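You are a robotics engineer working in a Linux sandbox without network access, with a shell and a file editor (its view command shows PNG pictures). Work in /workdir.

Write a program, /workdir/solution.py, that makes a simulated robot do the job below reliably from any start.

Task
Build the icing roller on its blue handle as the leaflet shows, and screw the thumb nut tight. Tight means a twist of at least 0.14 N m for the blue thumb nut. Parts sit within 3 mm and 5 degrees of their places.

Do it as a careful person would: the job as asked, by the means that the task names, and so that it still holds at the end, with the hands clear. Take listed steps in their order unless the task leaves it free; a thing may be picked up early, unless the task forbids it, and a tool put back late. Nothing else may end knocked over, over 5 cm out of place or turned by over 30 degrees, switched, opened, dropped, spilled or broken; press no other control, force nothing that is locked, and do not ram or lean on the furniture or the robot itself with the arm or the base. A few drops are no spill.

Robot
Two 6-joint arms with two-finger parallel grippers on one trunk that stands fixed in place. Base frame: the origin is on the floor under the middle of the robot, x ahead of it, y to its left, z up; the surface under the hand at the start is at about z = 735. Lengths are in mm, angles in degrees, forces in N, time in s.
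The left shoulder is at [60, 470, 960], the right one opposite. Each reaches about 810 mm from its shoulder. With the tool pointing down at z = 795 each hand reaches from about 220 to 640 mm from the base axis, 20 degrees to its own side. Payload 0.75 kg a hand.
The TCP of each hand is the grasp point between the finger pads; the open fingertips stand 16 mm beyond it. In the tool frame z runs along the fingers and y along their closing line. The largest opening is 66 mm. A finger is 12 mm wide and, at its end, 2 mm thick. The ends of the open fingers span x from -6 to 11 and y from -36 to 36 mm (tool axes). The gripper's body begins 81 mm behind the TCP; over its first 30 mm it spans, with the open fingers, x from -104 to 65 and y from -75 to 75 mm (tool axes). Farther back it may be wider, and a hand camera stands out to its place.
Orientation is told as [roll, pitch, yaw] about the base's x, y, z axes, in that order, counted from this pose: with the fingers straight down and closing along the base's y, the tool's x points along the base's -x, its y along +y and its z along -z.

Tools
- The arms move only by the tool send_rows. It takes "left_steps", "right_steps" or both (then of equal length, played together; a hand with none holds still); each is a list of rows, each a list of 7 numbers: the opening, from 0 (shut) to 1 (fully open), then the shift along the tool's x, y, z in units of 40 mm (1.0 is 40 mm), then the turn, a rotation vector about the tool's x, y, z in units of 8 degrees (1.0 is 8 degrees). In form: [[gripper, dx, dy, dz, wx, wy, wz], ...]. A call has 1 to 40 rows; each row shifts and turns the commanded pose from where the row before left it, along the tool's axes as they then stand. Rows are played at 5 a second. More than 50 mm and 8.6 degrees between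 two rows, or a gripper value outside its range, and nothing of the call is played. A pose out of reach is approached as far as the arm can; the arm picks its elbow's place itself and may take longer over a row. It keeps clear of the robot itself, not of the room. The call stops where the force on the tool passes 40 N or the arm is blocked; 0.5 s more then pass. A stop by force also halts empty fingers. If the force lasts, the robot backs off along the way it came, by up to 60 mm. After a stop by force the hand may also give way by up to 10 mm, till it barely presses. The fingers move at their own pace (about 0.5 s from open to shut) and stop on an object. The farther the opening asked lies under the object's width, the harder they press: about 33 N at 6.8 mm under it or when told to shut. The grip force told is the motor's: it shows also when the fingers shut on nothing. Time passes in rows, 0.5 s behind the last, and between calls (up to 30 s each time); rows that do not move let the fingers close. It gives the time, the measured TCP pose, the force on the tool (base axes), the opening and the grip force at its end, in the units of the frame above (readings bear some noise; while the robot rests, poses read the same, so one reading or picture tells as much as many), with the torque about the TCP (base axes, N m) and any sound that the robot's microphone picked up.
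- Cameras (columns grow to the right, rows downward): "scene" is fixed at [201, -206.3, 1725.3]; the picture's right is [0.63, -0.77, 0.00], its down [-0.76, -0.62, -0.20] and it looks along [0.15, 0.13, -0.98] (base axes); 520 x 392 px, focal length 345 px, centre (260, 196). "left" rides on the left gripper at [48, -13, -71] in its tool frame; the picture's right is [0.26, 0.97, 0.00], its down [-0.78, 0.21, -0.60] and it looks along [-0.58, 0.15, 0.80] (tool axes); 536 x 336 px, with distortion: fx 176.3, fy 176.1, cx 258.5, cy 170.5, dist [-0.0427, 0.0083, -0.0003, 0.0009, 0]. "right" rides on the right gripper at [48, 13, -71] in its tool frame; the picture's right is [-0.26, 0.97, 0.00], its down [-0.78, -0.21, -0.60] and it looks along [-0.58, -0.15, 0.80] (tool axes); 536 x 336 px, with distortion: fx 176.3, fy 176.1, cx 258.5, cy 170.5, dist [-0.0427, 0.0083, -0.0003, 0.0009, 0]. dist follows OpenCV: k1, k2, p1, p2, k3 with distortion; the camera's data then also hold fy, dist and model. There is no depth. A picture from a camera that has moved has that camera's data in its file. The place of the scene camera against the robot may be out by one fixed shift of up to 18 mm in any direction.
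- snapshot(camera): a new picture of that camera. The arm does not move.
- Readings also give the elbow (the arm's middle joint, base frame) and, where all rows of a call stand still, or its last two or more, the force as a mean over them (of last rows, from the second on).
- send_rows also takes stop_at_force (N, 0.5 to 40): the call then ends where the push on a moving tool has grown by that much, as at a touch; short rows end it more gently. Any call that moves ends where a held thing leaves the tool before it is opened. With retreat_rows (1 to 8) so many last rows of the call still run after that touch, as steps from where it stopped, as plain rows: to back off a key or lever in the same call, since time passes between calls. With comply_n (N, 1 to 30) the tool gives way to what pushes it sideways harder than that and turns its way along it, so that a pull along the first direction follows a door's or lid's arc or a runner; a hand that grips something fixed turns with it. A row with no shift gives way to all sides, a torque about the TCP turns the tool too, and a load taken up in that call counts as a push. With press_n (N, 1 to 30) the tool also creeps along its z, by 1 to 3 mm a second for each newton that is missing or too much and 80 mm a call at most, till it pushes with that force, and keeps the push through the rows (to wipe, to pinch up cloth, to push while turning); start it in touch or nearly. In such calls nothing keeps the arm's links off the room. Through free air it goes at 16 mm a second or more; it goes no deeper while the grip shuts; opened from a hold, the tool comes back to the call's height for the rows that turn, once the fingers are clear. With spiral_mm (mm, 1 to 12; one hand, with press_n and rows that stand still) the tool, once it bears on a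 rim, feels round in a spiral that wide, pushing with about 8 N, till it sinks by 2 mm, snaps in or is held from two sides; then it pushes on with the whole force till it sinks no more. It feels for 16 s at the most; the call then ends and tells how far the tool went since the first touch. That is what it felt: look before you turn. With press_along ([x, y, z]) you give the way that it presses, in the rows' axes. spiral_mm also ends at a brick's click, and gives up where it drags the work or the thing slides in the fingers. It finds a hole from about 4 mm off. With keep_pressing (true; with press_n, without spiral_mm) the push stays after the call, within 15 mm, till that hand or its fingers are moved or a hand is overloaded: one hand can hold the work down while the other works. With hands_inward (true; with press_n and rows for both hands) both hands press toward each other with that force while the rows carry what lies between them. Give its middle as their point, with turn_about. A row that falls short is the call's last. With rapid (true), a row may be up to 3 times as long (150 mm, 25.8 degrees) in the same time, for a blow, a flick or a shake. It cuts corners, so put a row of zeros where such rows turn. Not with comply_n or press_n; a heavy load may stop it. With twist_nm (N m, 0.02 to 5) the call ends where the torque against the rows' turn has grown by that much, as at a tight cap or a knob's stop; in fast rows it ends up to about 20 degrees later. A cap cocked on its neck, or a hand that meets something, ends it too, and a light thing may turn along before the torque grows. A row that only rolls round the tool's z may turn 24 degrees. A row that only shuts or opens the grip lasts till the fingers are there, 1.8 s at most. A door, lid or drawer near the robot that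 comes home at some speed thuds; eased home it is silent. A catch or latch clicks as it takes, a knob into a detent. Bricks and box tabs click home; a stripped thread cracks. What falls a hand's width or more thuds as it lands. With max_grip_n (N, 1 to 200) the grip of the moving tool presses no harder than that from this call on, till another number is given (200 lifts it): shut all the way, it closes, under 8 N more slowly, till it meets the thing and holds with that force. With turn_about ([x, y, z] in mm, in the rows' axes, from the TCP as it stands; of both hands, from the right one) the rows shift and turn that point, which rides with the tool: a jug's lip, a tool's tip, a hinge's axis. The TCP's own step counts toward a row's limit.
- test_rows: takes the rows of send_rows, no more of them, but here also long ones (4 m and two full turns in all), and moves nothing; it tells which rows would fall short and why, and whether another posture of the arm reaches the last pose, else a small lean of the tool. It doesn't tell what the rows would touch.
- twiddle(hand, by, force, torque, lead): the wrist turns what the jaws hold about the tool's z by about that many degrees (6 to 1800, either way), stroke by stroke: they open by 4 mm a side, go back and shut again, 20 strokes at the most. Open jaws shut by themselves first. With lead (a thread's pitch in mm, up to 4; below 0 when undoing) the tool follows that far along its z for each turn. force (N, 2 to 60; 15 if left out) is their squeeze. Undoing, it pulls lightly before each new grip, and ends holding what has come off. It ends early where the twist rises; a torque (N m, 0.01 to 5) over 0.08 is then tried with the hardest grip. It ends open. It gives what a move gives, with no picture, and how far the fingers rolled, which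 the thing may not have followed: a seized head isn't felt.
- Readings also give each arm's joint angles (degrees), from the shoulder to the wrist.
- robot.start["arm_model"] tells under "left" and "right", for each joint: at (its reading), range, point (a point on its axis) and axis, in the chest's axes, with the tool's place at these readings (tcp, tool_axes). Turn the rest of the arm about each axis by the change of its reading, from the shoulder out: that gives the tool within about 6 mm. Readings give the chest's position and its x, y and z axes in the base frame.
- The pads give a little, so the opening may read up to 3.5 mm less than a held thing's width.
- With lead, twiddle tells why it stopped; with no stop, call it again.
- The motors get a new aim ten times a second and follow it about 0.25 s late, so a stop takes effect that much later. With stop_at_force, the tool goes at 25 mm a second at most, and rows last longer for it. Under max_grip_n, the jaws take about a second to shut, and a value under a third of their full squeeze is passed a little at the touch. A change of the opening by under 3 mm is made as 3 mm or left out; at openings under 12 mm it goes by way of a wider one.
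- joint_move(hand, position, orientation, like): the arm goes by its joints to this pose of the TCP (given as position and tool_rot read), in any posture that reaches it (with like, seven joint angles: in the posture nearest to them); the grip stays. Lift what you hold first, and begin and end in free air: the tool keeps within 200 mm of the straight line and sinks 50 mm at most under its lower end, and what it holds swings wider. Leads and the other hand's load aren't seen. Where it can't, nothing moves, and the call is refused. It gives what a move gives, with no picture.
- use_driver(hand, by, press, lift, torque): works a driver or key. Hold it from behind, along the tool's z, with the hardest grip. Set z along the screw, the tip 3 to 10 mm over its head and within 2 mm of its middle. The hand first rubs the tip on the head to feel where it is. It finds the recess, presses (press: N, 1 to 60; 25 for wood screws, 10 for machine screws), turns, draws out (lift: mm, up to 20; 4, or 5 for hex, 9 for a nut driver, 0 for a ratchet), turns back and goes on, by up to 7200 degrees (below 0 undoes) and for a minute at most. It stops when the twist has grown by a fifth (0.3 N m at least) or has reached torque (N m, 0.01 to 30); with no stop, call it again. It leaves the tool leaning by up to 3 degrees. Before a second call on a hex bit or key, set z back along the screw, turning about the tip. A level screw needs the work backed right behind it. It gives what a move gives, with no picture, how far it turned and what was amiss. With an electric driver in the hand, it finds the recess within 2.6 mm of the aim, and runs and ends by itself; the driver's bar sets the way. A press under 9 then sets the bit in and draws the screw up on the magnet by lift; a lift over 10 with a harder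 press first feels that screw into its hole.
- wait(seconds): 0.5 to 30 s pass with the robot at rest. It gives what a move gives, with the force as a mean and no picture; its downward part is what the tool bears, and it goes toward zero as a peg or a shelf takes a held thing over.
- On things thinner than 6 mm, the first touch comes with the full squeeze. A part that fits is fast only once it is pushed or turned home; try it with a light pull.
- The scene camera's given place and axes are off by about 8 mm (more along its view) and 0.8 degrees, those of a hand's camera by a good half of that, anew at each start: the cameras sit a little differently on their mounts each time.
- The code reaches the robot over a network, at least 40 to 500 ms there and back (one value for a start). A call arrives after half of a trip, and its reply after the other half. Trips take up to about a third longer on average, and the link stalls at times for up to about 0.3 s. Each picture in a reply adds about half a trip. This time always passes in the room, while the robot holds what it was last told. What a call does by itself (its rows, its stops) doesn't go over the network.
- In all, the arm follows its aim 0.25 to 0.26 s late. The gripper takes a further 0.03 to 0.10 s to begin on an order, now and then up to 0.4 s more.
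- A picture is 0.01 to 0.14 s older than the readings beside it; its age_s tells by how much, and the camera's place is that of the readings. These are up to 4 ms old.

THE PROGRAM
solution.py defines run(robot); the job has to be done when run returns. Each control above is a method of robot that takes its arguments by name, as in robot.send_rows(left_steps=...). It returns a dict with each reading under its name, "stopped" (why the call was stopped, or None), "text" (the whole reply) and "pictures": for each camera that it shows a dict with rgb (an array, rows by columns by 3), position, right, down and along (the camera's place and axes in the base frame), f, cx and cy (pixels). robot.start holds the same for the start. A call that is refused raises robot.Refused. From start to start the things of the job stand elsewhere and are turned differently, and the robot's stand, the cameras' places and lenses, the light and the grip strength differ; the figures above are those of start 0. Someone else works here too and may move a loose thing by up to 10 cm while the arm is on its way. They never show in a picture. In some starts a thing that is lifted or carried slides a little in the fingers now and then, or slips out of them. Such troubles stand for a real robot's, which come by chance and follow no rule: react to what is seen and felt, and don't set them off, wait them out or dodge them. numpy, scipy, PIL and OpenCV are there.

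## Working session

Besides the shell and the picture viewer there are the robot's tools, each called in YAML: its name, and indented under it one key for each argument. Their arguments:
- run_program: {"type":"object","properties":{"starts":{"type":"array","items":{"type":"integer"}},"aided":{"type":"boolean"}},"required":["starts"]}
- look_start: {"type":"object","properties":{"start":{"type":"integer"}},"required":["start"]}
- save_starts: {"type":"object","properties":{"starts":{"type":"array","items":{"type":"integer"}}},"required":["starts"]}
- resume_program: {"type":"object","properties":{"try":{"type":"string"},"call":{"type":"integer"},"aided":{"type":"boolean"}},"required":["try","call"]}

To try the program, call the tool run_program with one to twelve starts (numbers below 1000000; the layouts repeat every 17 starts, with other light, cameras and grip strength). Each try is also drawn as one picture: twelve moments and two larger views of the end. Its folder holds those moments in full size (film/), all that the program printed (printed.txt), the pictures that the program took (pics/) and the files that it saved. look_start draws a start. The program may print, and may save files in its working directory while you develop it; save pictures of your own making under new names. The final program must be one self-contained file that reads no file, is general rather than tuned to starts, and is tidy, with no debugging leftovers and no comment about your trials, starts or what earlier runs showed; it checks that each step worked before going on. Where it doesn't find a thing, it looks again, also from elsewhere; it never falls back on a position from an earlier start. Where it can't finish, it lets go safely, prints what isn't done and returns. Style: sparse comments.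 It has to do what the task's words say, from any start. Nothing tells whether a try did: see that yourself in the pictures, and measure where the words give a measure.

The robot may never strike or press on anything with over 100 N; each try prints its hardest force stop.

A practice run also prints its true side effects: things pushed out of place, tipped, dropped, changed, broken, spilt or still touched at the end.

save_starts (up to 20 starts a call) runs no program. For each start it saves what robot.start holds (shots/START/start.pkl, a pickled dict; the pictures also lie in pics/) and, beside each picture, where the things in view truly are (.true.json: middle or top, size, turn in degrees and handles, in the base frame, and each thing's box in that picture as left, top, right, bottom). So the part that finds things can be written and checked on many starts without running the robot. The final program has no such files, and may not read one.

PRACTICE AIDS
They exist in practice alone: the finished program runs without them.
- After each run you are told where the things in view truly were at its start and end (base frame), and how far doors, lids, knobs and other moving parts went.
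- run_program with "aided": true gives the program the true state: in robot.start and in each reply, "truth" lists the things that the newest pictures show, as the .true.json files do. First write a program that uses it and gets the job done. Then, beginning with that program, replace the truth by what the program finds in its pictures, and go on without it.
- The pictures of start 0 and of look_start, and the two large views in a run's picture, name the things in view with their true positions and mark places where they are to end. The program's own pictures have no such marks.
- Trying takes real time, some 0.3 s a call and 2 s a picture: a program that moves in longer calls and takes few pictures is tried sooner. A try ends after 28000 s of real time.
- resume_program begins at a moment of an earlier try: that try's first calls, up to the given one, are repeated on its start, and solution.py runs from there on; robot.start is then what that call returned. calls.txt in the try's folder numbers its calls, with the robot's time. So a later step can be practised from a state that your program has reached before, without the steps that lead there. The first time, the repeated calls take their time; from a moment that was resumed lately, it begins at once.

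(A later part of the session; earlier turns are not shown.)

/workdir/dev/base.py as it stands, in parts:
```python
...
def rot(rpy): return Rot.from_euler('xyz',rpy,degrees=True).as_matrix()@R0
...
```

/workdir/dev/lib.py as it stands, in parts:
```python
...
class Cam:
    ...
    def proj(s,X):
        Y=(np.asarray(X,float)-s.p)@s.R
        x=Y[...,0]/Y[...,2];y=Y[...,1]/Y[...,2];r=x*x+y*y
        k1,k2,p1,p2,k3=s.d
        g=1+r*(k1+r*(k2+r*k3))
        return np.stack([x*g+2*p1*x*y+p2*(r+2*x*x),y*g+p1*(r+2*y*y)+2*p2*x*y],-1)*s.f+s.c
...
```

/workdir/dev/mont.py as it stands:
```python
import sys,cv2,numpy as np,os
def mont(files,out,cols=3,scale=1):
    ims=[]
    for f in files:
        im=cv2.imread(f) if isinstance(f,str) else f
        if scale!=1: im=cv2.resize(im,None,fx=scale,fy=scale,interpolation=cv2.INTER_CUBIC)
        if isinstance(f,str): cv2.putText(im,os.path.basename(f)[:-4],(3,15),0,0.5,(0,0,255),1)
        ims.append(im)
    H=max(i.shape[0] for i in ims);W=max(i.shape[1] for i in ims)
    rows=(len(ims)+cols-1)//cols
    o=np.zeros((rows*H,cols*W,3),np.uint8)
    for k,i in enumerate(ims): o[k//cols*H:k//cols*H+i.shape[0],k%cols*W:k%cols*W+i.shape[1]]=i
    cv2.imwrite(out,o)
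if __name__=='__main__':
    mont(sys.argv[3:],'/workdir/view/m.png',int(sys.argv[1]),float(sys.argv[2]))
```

View /workdir/view/m.png

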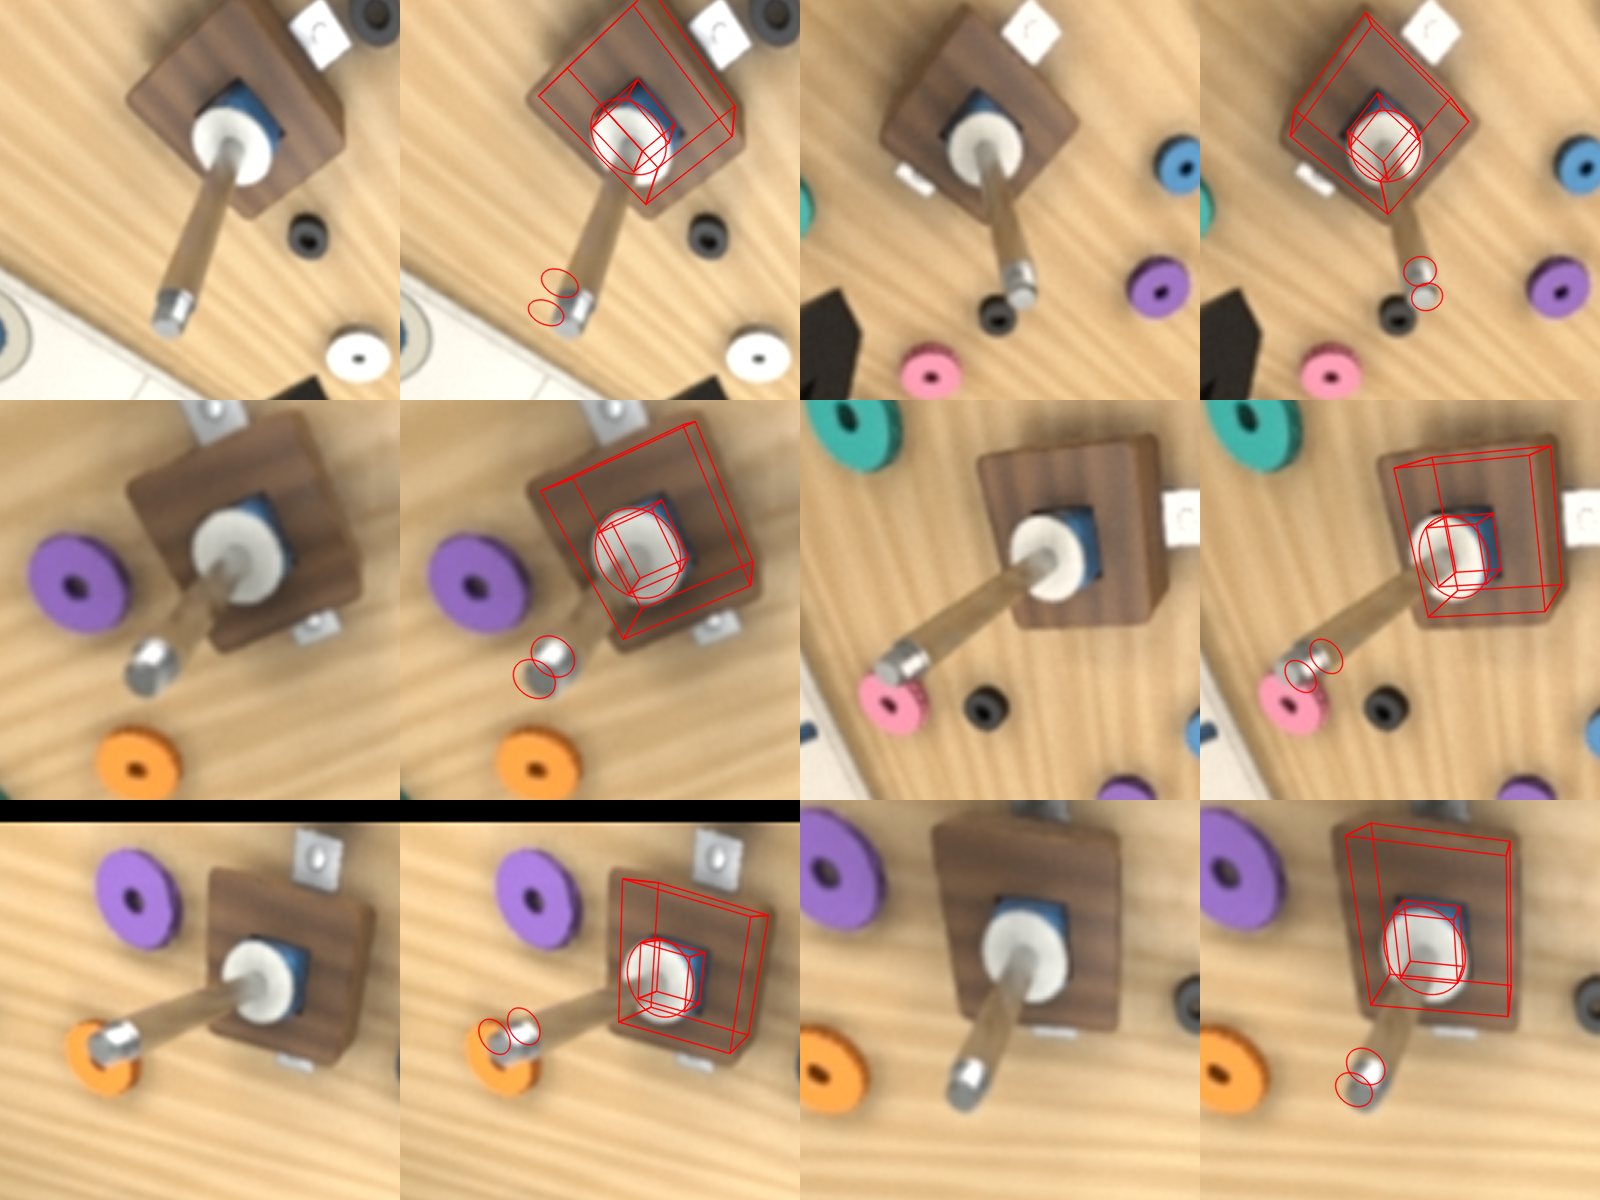

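```bash
cd /workdir/dev; export OMP_NUM_THREADS=1; cat > kin.py <<'EOF'
import numpy as np
def spin(i,a):
    c,s=np.cos(a),np.sin(a);R=np.zeros(np.shape(a)+(3,3));j,k=(i+1)%3,(i+2)%3
    R[...,i,i]=1;R[...,j,j]=R[...,k,k]=c;R[...,k,j]=s;R[...,j,k]=-s
    return R
L1,L2,L3=305.85,300.,199.75
def forward(S,q):
    q=np.radians(q).T
    up=spin(2,q[0])@spin(1,q[1]);fore=up@spin(1,q[2]);R=fore@spin(2,q[3])@spin(1,q[4])@spin(2,q[5])
    return S+L1*up[...,2]+L2*fore[...,2]+L3*R[...,2],R
def inverse(S,p,R):
    w=p-L3*R[...,2]-S;d=np.linalg.norm(w,axis=-1)
    q1=np.arctan2(w[...,1],w[...,0]);q3=np.arccos(np.clip((d*d-L1*L1-L2*L2)/(2*L1*L2),-1,1))
    q2=np.arccos(w[...,2]/d)-np.arctan2(L2*np.sin(q3),L1+L2*np.cos(q3))
    M=np.swapaxes(spin(2,q1)@spin(1,q2+q3),-1,-2)@R
    return np.degrees(np.stack([q1,q2,q3,np.arctan2(M[...,1,2],M[...,0,2]),np.arccos(M[...,2,2]),np.arctan2(M[...,2,1],-M[...,2,0])],-1))
SH={'left':np.array([60,470,960.]),'right':np.array([60,-470,960.])}
EOF
cat > t12.py <<'EOF'
from t6 import *
from kin import *
from mont import mont
for s in(0,3,24,29):
    log=pickle.load(open(f'/workdir/runs/006_start{s}/log.pkl','rb'))
    for h in('right','left'):
        E=[];D=[]
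        for e in log:
            if e[0]=='go' and e[1]==h:
                r=e[3];q=inverse(SH[h],np.array(r[h+'_position']),rot(r[h+'_tool_rot']));E.append(q-inverse(SH[h],*e[2]));D.append(np.abs(q)-np.abs(np.array(r[h+'_joint angles'])[[0,1,3,4,5,6]]))
        print(s,h,'lo',np.percentile(E,5,axis=0),'hi',np.percentile(E,95,axis=0),np.median(D,0))
ims=[]
for s,H,yaw in((14,(633,-249),-85),(16,(718,-264),-85),(2,None,0),(9,None,0)):
    d=pickle.load(open(f'/workdir/shots/{s}/start.pkl','rb'));v=Cam(d['pictures']['scene']);im=cv2.resize(v.rgb[:,:,::-1],None,fx=1.5,fy=1.5,interpolation=cv2.INTER_CUBIC)
    Ls=[np.array([[150,y,833] for y in range(-600,601,50)]),np.array([[-100,-600,833],[150,-600,833]])]
    if H:
        R=spin(2,np.radians(yaw+90));Ls.append(np.array([[-96,-210,735],[-96,210,735],[38,210,1000],[38,-210,1000],[-96,-210,735]])@R.T+[*H,0])
    for L in Ls: cv2.polylines(im,[(v.proj(L)*1.5).astype(np.int32)],False,(0,0,255),1,cv2.LINE_AA)
    ims.append(im)
mont(ims,'/workdir/view/m.png',2)
EOF
python3 t12.py
```

```text
0 right lo [-0.48 -1.19 -0.62 -0.65 -0.41 -0.69] hi [0.31 0.92 0.89 0.47 0.55 0.79] [  0.    11.16 -11.21   0.02  -0.03   0.05]
0 left lo [-0.22 -1.07 -0.9  -0.54 -0.71 -0.6 ] hi [0.39 1.21 0.73 0.32 0.52 0.5 ] [  0.01  11.2  -11.22  -0.01  -0.04   0.03]
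3 right lo [-0.2  -0.91 -0.92 -0.69 -0.43 -0.38] hi [0.5  1.57 0.79 0.36 0.62 0.74] [  0.    11.21 -11.21  -0.    -0.03   0.01]
3 left lo [-0.3  -1.37 -0.66 -0.49 -0.72 -0.37] hi [0.78 0.5  0.69 0.56 0.55 0.92] [ -0.    11.19 -11.21   0.    -0.03   0.06]
24 right lo [-0.25 -1.15 -0.59 -0.46 -0.45 -0.58] hi [0.25 0.87 0.87 0.62 0.59 0.68] [  0.01  11.19 -11.21  -0.    -0.04   0.05]
24 left lo [-0.15 -1.1  -0.53 -0.42 -0.29 -0.46] hi [0.23 0.67 0.79 0.37 0.55 0.35] [ -0.    11.22 -11.23   0.02  -0.02   0.06]
29 right lo [-0.08 -0.99 -0.63 -1.   -0.54 -0.1 ] hi [ 0.46  0.77  1.09 -0.08  0.57  1.03] [  0.    11.19 -11.21   0.01  -0.03   0.03]
29 left lo [-31.36  -1.87 -54.21  -0.63  -0.73  -0.06] hi [  1.21  45.74   1.8   35.23  58.54 129.4 ] [  0.02  11.22 -11.22  -0.02  -0.01  -0.01]
```

View /workdir/view/m.png

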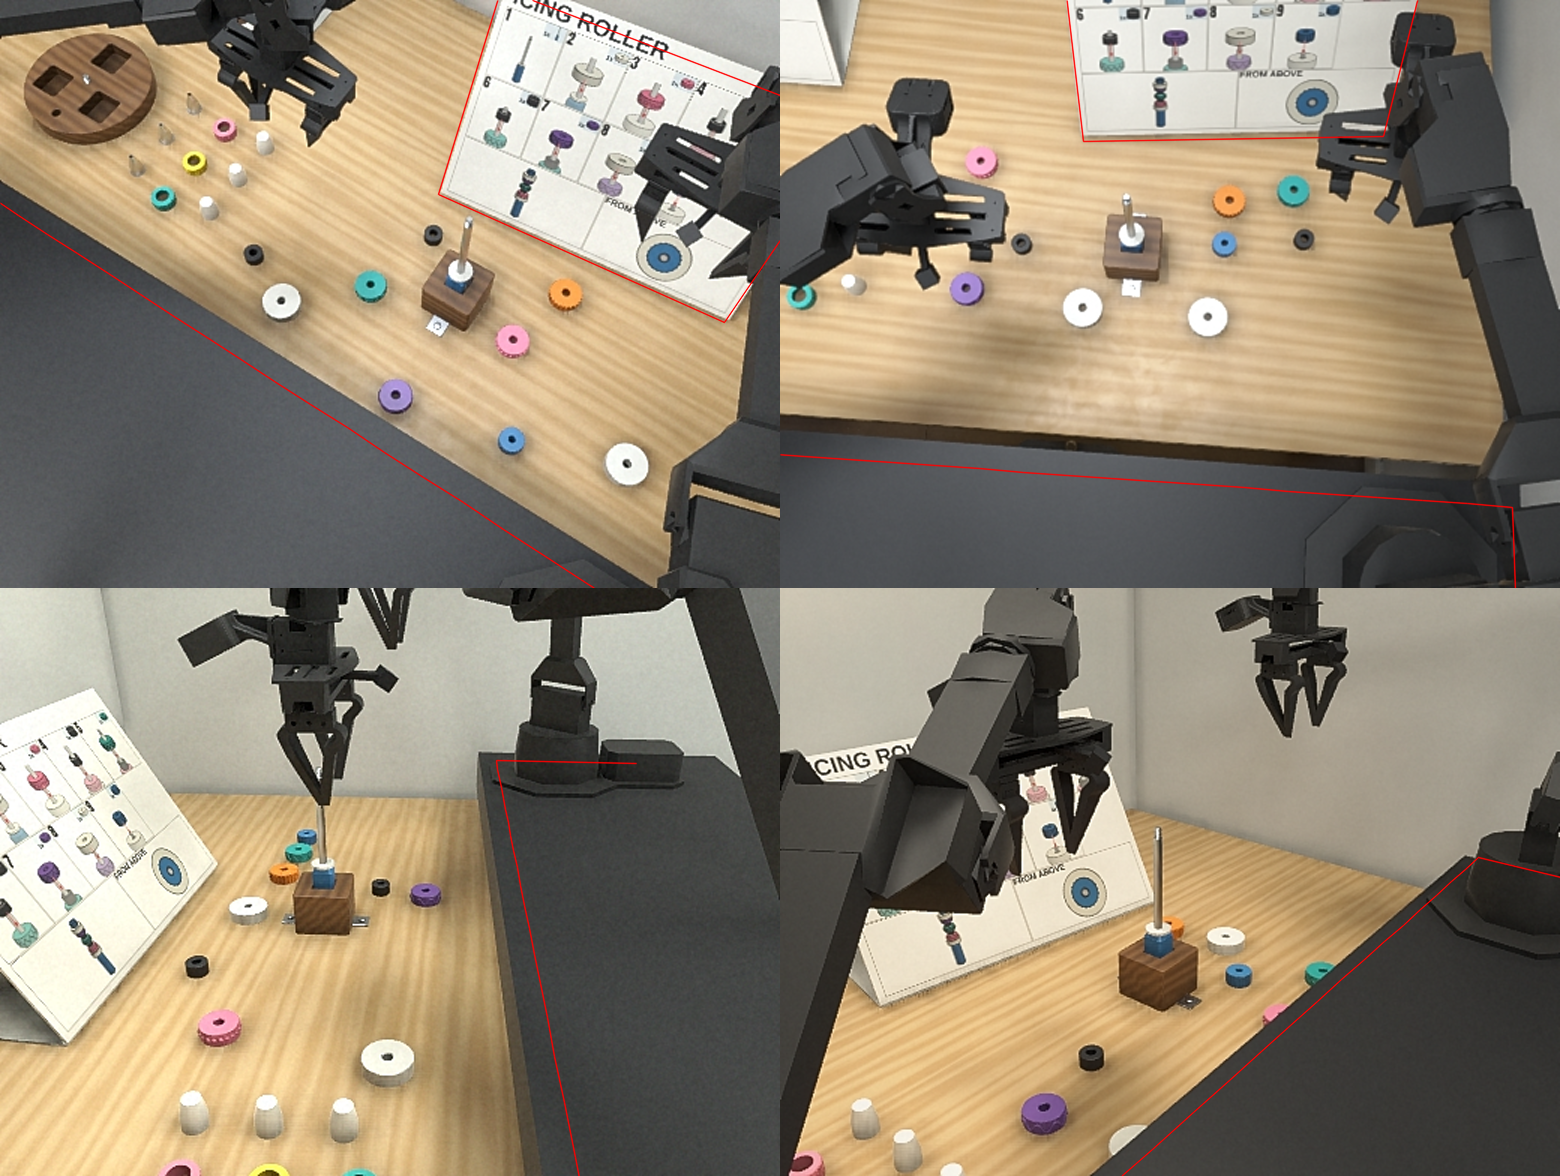

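```bash
cd /workdir; ls -la . dev runs
```

```text
.:
total 40
drwxr-xr-x  8 agent agent 4096 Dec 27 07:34 .
drwxr-xr-x 22 root  root  4096 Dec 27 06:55 ..
drwxr-xr-x  2 agent agent 4096 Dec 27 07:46 dev
drwxr-xr-x  2 agent agent 4096 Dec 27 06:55 pics
drwxr-xr-x  8 agent agent 4096 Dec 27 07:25 runs
drwxr-xr-x 59 agent agent 4096 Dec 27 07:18 shots
-rw-r--r--  1 agent agent 3486 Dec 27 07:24 solution.py
drwxr-xr-x  3 agent agent 4096 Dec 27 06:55 start0
drwxr-xr-x  2 agent agent 4096 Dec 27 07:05 view

dev:
total 1752
drwxr-xr-x 2 agent agent   4096 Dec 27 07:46 .
drwxr-xr-x 8 agent agent   4096 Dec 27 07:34 ..
-rw-r--r-- 1 agent agent   1777 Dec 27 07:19 base.py
-rw-r--r-- 1 agent agent 431719 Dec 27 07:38 cal0.pkl
-rw-r--r-- 1 agent agent 429951 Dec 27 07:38 cal24.pkl
-rw-r--r-- 1 agent agent 422174 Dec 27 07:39 cal29.pkl
-rw-r--r-- 1 agent agent 417945 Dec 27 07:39 cal3.pkl
-rw-r--r-- 1 agent agent    910 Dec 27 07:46 kin.py
-rw-r--r-- 1 agent agent   1261 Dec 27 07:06 lib.py
-rw-r--r-- 1 agent agent    728 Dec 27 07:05 mont.py
-rw-r--r-- 1 agent agent    562 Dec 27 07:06 t1.py
-rw-r--r-- 1 agent agent   3755 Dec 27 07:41 t10.py
-rw-r--r-- 1 agent agent   1559 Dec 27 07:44 t11.py
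-rw-r--r-- 1 agent agent   1219 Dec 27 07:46 t12.py
-rw-r--r-- 1 agent agent   1145 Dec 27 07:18 t2.py
-rw-r--r-- 1 agent agent   1471 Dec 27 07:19 t3.py
-rw-r--r-- 1 agent agent    735 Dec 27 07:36 t4.py
-rw-r--r-- 1 agent agent    687 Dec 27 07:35 t5.py
-rw-r--r-- 1 agent agent   2273 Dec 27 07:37 t6.py
-rw-r--r-- 1 agent agent    799 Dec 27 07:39 t7.py
-rw-r--r-- 1 agent agent   2523 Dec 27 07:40 t8.py
-rw-r--r-- 1 agent agent    473 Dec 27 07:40 t9.py
-rw-r--r-- 1 agent agent   6795 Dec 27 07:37 vis.py

runs:
total 32
drwxr-xr-x 8 agent agent 4096 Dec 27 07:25 .
drwxr-xr-x 8 agent agent 4096 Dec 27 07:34 ..
drwxr-xr-x 4 agent agent 4096 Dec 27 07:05 002_start0
drwxr-xr-x 4 agent agent 4096 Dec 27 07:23 005_start0
drwxr-xr-x 4 agent agent 4096 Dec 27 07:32 006_start0
drwxr-xr-x 4 agent agent 4096 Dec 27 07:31 006_start24
drwxr-xr-x 4 agent agent 4096 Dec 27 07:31 006_start29
drwxr-xr-x 4 agent agent 4096 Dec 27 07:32 006_start3
```

```bash
cd /workdir; for f in dev/base.py dev/lib.py dev/vis.py dev/kin.py; do echo "#### $f"; cat $f; done
```

```text
#### dev/base.py
import numpy as np, pickle
from scipy.spatial.transform import Rotation as Rot
np.set_printoptions(precision=1,suppress=True,linewidth=170)
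R0=np.diag([-1.,1,-1])
def rot(rpy): return Rot.from_euler('xyz',rpy,degrees=True).as_matrix()@R0
class Dev:
    def __init__(s,robot):
        s.r=robot; s.last=dict(robot.start); s.log=[('start',robot.start)]
        s.cmd={h:(np.array(s.last[h+'_position']),rot(s.last[h+'_tool_rot'])) for h in('left','right')}
        s.g={'left':1,'right':1}
    def rows(s,h,pts,g,step=35,ang=7):
        p0,Ra=s.cmd[h];out=[]
        for p,R in pts:
            rv=Rot.from_matrix(Ra.T@R).as_rotvec(degrees=True)
            n=int(max(1,np.ceil(np.linalg.norm(p-p0)/step),np.ceil(np.linalg.norm(rv)/ang)))
            for i in range(n):
                Ri=Ra@Rot.from_rotvec(rv*i/n,degrees=True).as_matrix()
                out.append([g,*(Ri.T@(p-p0)/n/40),*(rv/n/8)])
            p0,Ra=p,R
        return [[float(x) for x in r] for r in out]
    def path(s,h,pts,g=None,step=35,**k):
        if g is not None: s.g[h]=g
        pts=[(np.array(p,float),R if np.ndim(R)==2 else rot(R)) for p,R in pts]
        rr=s.rows(h,pts,s.g[h],step)
        while rr:
            r=s.r.send_rows(**{h+'_steps':rr[:40]},**k); rr=rr[40:]
        s.cmd[h]=pts[-1]; s.last=r; s.log.append(('go',h,pts[-1],r))
        if r['stopped']: print('STOPPED',r['stopped'])
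        return r
    def go(s,h,p,R,g=None,**k): return s.path(h,[(p,R)],g,**k)
    def wait(s,t):
        r=s.r.wait(seconds=t); s.last=r; s.log.append(('wait',r)); return r
    def snap(s,c):
        r=s.r.snapshot(camera=c); s.log.append(('snap',c,r,s.last)); return r
    def err(s,h): return np.array(s.last[h+'_position'])-s.cmd[h][0]
    def save(s): pickle.dump(s.log,open('log.pkl','wb'))
#### dev/lib.py
import numpy as np, cv2, pickle, json
from scipy.spatial.transform import Rotation as Rot
from scipy.optimize import least_squares
np.set_printoptions(precision=2,suppress=True,linewidth=170)
R0=np.diag([-1.,1,-1])
def rot(rpy): return Rot.from_euler('xyz',rpy,degrees=True).as_matrix()@R0
class Cam:
    def __init__(s,p):
        s.rgb=p.get('rgb'); s.p=np.array(p['position'],float)
        R=np.array([p['right'],p['down'],p['along']],float).T
        u,_,v=np.linalg.svd(R); s.R=u@v
        s.f=np.array([p['f'],p.get('fy',p['f'])]); s.c=np.array([p['cx'],p['cy']])
        s.d=np.array(p.get('dist',[0]*5),float)
    def proj(s,X):
        Y=(np.asarray(X,float)-s.p)@s.R
        x=Y[...,0]/Y[...,2];y=Y[...,1]/Y[...,2];r=x*x+y*y
        k1,k2,p1,p2,k3=s.d
        g=1+r*(k1+r*(k2+r*k3))
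        return np.stack([x*g+2*p1*x*y+p2*(r+2*x*x),y*g+p1*(r+2*y*y)+2*p2*x*y],-1)*s.f+s.c
    def ray(s,uv):
        uv=np.asarray(uv,float)
        K=np.array([[s.f[0],0,s.c[0]],[0,s.f[1],s.c[1]],[0,0,1]])
        q=cv2.undistortPointsIter(uv.reshape(-1,1,2),K,s.d,None,None,(3,30,1e-9)).reshape(uv.shape)
        return np.concatenate([q,np.ones(q.shape[:-1]+(1,))],-1)@s.R.T
    def plane(s,uv,z):
        r=s.ray(uv); return s.p+r*((z-s.p[2])/r[...,2])[...,None]
#### dev/vis.py
from lib import *
from scipy import ndimage
TABLE=735.;GAMMA=2.2
# radius, height, hue angle range (deg), least chroma
KINDS={'white':(25.,16.),'pink':(21.,16.),'black':(12.75,16.),'teal':(21.3,16.),'purple':(21.3,16.),'blue':(15.,17.),'orange':(21.3,16.)}
SHAPE={'white':(25,25,16,5.3),'pink':(20.3,21,16,5.3),'black':(12.7,12.7,16,5.3),'teal':(20.3,21,16,5.3),'purple':(20.3,21,16,5.3),'blue':(14.7,15,17,4.3),'orange':(20.5,21,16,5.3)}
class View(Cam):
    def prep(s):
        img=s.img=s.rgb.astype(np.float32)
        L=np.log(cv2.GaussianBlur(img,(0,0),0.7)+4)
        a,b,l=L[...,0]-L[...,1],L[...,2]-L[...,1],L[...,1]
        wood=(a>0.02)&(a<0.36)&(b<-0.15)&(b>-0.5)&(a-b>0.3)&(l>4.3)
        if wood.sum()<500: wood=np.ones_like(wood)
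        a0,b0=np.median(a[wood]),np.median(b[wood])
        wood=(np.hypot(a-a0,b-b0)<0.09)&(l>np.median(l[wood])-0.6)
        small=cv2.resize(np.dstack([a,b,l,np.ones_like(a)])*wood[...,None],None,fx=.25,fy=.25,interpolation=cv2.INTER_AREA)
        f=cv2.GaussianBlur(small,(0,0),4)+0.03*cv2.GaussianBlur(small,(0,0),16)+1e-4*small.mean((0,1))
        ref=cv2.resize(f[...,:3]/f[...,3:],a.shape[::-1])
        a,b,l=a-ref[...,0],b-ref[...,1],l-ref[...,2]
        s.a,s.b,s.l=a,b,l
        m=np.hypot(a,b); h=np.degrees(np.arctan2(b,a))%360
        s.wood=(m<0.13)&(l>-0.6)
        grey=(m>0.15)&(m<0.47)&(h>100)&(h<145)
        s.masks={'white':grey&(l>-0.25),
          'black':(l<-0.5)&(m<0.5)&(a<0.05)&(b>0.05),
          'pink':(m>0.27)&(h>28)&(h<70)&(l>-1.3),
          'purple':(m>0.4)&(h>=70)&(h<105)&(l>-1.7),
          'blue':(m>0.47)&(h>115)&(h<152)&(l>-1.5),
          'teal':(m>0.5)&(h>=152)&(h<185)&(l>-1.5),
          'orange':(m>0.28)&(h>285)&(h<335)&(l>-0.9)}
        return s
    def sample(s,img,uv):
        uv=np.asarray(uv,np.float32)
        return cv2.remap(img,uv[...,0],uv[...,1],cv2.INTER_LINEAR,borderMode=cv2.BORDER_REPLICATE)
    def inside(s,uv,m=1):
        return (uv[...,0]>m)&(uv[...,1]>m)&(uv[...,0]<s.rgb.shape[1]-1-m)&(uv[...,1]<s.rgb.shape[0]-1-m)
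PHI=np.linspace(0,2*np.pi,48,endpoint=False)
RING=np.c_[np.cos(PHI),np.sin(PHI),0*PHI]
def outline(v,c,r,h):
    P=c+r*RING
    near=((v.p-P)*RING).sum(1)>0
    return r*RING-np.outer(near,[0,0,h])

from scipy.special import expit
def frame(axis):
    e=np.cross([0.,1,0],axis);e/=np.linalg.norm(e)
    return np.c_[e,np.cross(axis,e),axis]
def layers(rays,o,c,axis,shape,blur):
    rt,rs,h,rh=shape
    F=frame(axis); o=(o-c)@F; d=rays@F
    s=d[...,:2]/np.minimum(d[...,2:],-1e-3)
    top=o[:2]-s*o[2]; seg=-s*h
    k=np.clip(-(top*seg).sum(-1)/((seg*seg).sum(-1)+1e-9),0,1)
    near=top+k[...,None]*seg
    def soft(vec,*radii):
        dist=np.hypot(vec[...,0],vec[...,1]); g=1.7/blur/(np.hypot(*np.gradient(dist))+1e-6)
        return [dist]+[expit((r-dist)*g) for r in radii]
    _,face,hole=soft(top,rt,rh); dn,body=soft(near,rs); _,thru=soft(top+seg,rh)
    body=np.maximum(body,face); thru=thru*hole; bg=1-body; side=body-face; face=face-hole
    u,w=top[...,0]/rt,top[...,1]/rt; dn=dn+1e-6
    return np.stack([face,side,hole-thru,thru,bg,face*u,face*w,side*near[...,0]/dn,side*near[...,1]/dn,bg*np.clip(u,-3,3),bg*np.clip(w,-3,3),bg*np.exp(-np.maximum(dn-rs,0)/5)],-1).reshape(-1,12)
def fit_disc(v,kind,c,shape=None,axis=np.array([0,0,1.]),free=(),hide=None):
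    shape=np.array(shape if shape is not None else SHAPE[kind],float); c=np.array(c,float)
    rt,rs,h,rh=shape
    uv=v.proj(c+outline(v,c,rs,h)); size=np.sqrt(cv2.contourArea(uv.astype(np.float32))/np.pi)
    pad=4+size*.2; st=1+int(size/28)
    lo=np.maximum(uv.min(0)-pad,0).astype(int); hi=np.minimum(uv.max(0)+pad+1,v.rgb.shape[1::-1]).astype(int)
    if (hi-lo).min()<6: return None
    sl=np.s_[lo[1]:hi[1]:st,lo[0]:hi[0]:st]
    y,x=np.mgrid[sl]; rays=v.ray(np.dstack([x,y])); I=255*(v.img[sl].reshape(-1,3)/255)**GAMMA
    inner=np.zeros(v.wood.shape,np.uint8); cv2.fillConvexPoly(inner,cv2.convexHull(np.round(uv).astype(np.int32)),1)
    K=lambda n:cv2.getStructuringElement(cv2.MORPH_ELLIPSE,(2*n+1,2*n+1))
    zone=cv2.dilate(inner,K(int(pad)))>0
    foreign=(~v.wood&(cv2.dilate(inner,K(3))==0))
    if kind!='black': foreign|=v.dark&(cv2.erode(inner,K(int(size*.55)))==0)
    w0=(zone&(cv2.dilate(foreign.astype(np.uint8),K(1))==0))[sl].ravel().astype(float)
    if w0.sum()<40: return None
    dist=np.linalg.norm(c-v.p); unit=dist/v.f[0]
    look=frame((c-v.p)/dist)*[unit,unit,dist/size]
    def model(p):
        sh=shape.copy(); sh[list(free)]+=p[4:]*unit
        return layers(rays,v.p,c+look@p[:3],axis,sh,np.exp(p[3]*.5)/st)
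    p=np.zeros(4+len(free)); w=w0; n=len(p)
    prior=np.r_[.02,.02,.1,1,[.05]*len(free)]
    for it in range(14):
        B=model(p); Bw=B*w[:,None]; G=np.linalg.inv(Bw.T@B+1e-2*np.eye(12))
        col=G@(Bw.T@I); r=I-B@col; e=(r*r).sum(1)
        s2=max(np.median(e[w0>0]),12); w=w0/(1+e/(s2*(9 if it>2 else 40)))
        J=[]
        for i in range(n):
            D=((model(p+np.eye(n)[i]*.05)-B)/.05)@col
            J.append(((D-B@(G@(Bw.T@D)))*np.sqrt(w)[:,None]).ravel())
        J=np.array(J); A=J@J.T/s2+np.diag(prior)
        dp=np.linalg.solve(A,J@(r*np.sqrt(w)[:,None]).ravel()/s2-prior*p)
        p+=dp/max(1,np.abs(dp).max()/1.5)
        if it>3 and np.abs(dp).max()<.02: break
    c=c+look@p[:3]; sh=shape.copy(); sh[list(free)]+=p[4:]*unit
    contrast=np.linalg.norm(col[0]-col[4])
    return dict(kind=kind,c=c,size=size,uv=v.proj(c),ratio=(v.p[2]-c[2])/(v.p[2]-TABLE-h),blur=np.exp(p[3]*.5),shape=sh,col=col[:5],
       miss=np.sqrt((e*w0).sum()/w0.sum())/contrast,seen=(w0*B[:,:4].sum(1)).sum()*st*st/(np.pi*size**2)*((1+p[2]/size)**2),sd=np.sqrt(np.diag(np.linalg.inv(A))),cam=(c-v.p)@v.R)
def find_rings(v,**kw):
    out=[]
    v.dark=(v.l<-1.)&(np.hypot(v.a+.13,v.b-.24)<.2)
    for kind,m in v.masks.items():
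        r,h=KINDS[kind]
        m=m.astype(np.uint8)
        m=cv2.morphologyEx(m,cv2.MORPH_OPEN,np.ones((3,3),np.uint8))
        for cont in cv2.findContours(m,cv2.RETR_EXTERNAL,cv2.CHAIN_APPROX_NONE)[0]:
            if len(cont)<12: continue
            hull=cv2.convexHull(cont); M=cv2.moments(hull)
            if M['m00']<12: continue
            uv=np.array([M['m10'],M['m01']])/M['m00']
            ray=v.ray(uv)
            if ray[2]>-0.35*np.linalg.norm(ray): continue
            dz=h/2 if kind!='white' else 2
            c=v.plane(uv,TABLE+h-dz)+[0,0,dz]
            if not(100<c[0]<800 and abs(c[1])<750): continue
            area=cv2.contourArea(v.proj(c+outline(v,c,r,h)).astype(np.float32))
            k=(M['m00']+len(cont)/2)/area
            if not .45<k<1.9: continue
            c=v.p+(c-[0,0,dz]-v.p)/np.sqrt(k if k>.9 else 1)+[0,0,dz]
            f=fit_disc(v,kind,c)
            if f and f['size']<100: f=fit_disc(v,kind,f['c'],**kw)
            if f: out.append(f)
    return out
#### dev/kin.py
import numpy as np
def spin(i,a):
    c,s=np.cos(a),np.sin(a);R=np.zeros(np.shape(a)+(3,3));j,k=(i+1)%3,(i+2)%3
    R[...,i,i]=1;R[...,j,j]=R[...,k,k]=c;R[...,k,j]=s;R[...,j,k]=-s
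    return R
L1,L2,L3=305.85,300.,199.75
def forward(S,q):
    q=np.radians(q).T
    up=spin(2,q[0])@spin(1,q[1]);fore=up@spin(1,q[2]);R=fore@spin(2,q[3])@spin(1,q[4])@spin(2,q[5])
    return S+L1*up[...,2]+L2*fore[...,2]+L3*R[...,2],R
def inverse(S,p,R):
    w=p-L3*R[...,2]-S;d=np.linalg.norm(w,axis=-1)
    q1=np.arctan2(w[...,1],w[...,0]);q3=np.arccos(np.clip((d*d-L1*L1-L2*L2)/(2*L1*L2),-1,1))
    q2=np.arccos(w[...,2]/d)-np.arctan2(L2*np.sin(q3),L1+L2*np.cos(q3))
    M=np.swapaxes(spin(2,q1)@spin(1,q2+q3),-1,-2)@R
    return np.degrees(np.stack([q1,q2,q3,np.arctan2(M[...,1,2],M[...,0,2]),np.arccos(M[...,2,2]),np.arctan2(M[...,2,1],-M[...,2,0])],-1))
SH={'left':np.array([60,470,960.]),'right':np.array([60,-470,960.])}
```

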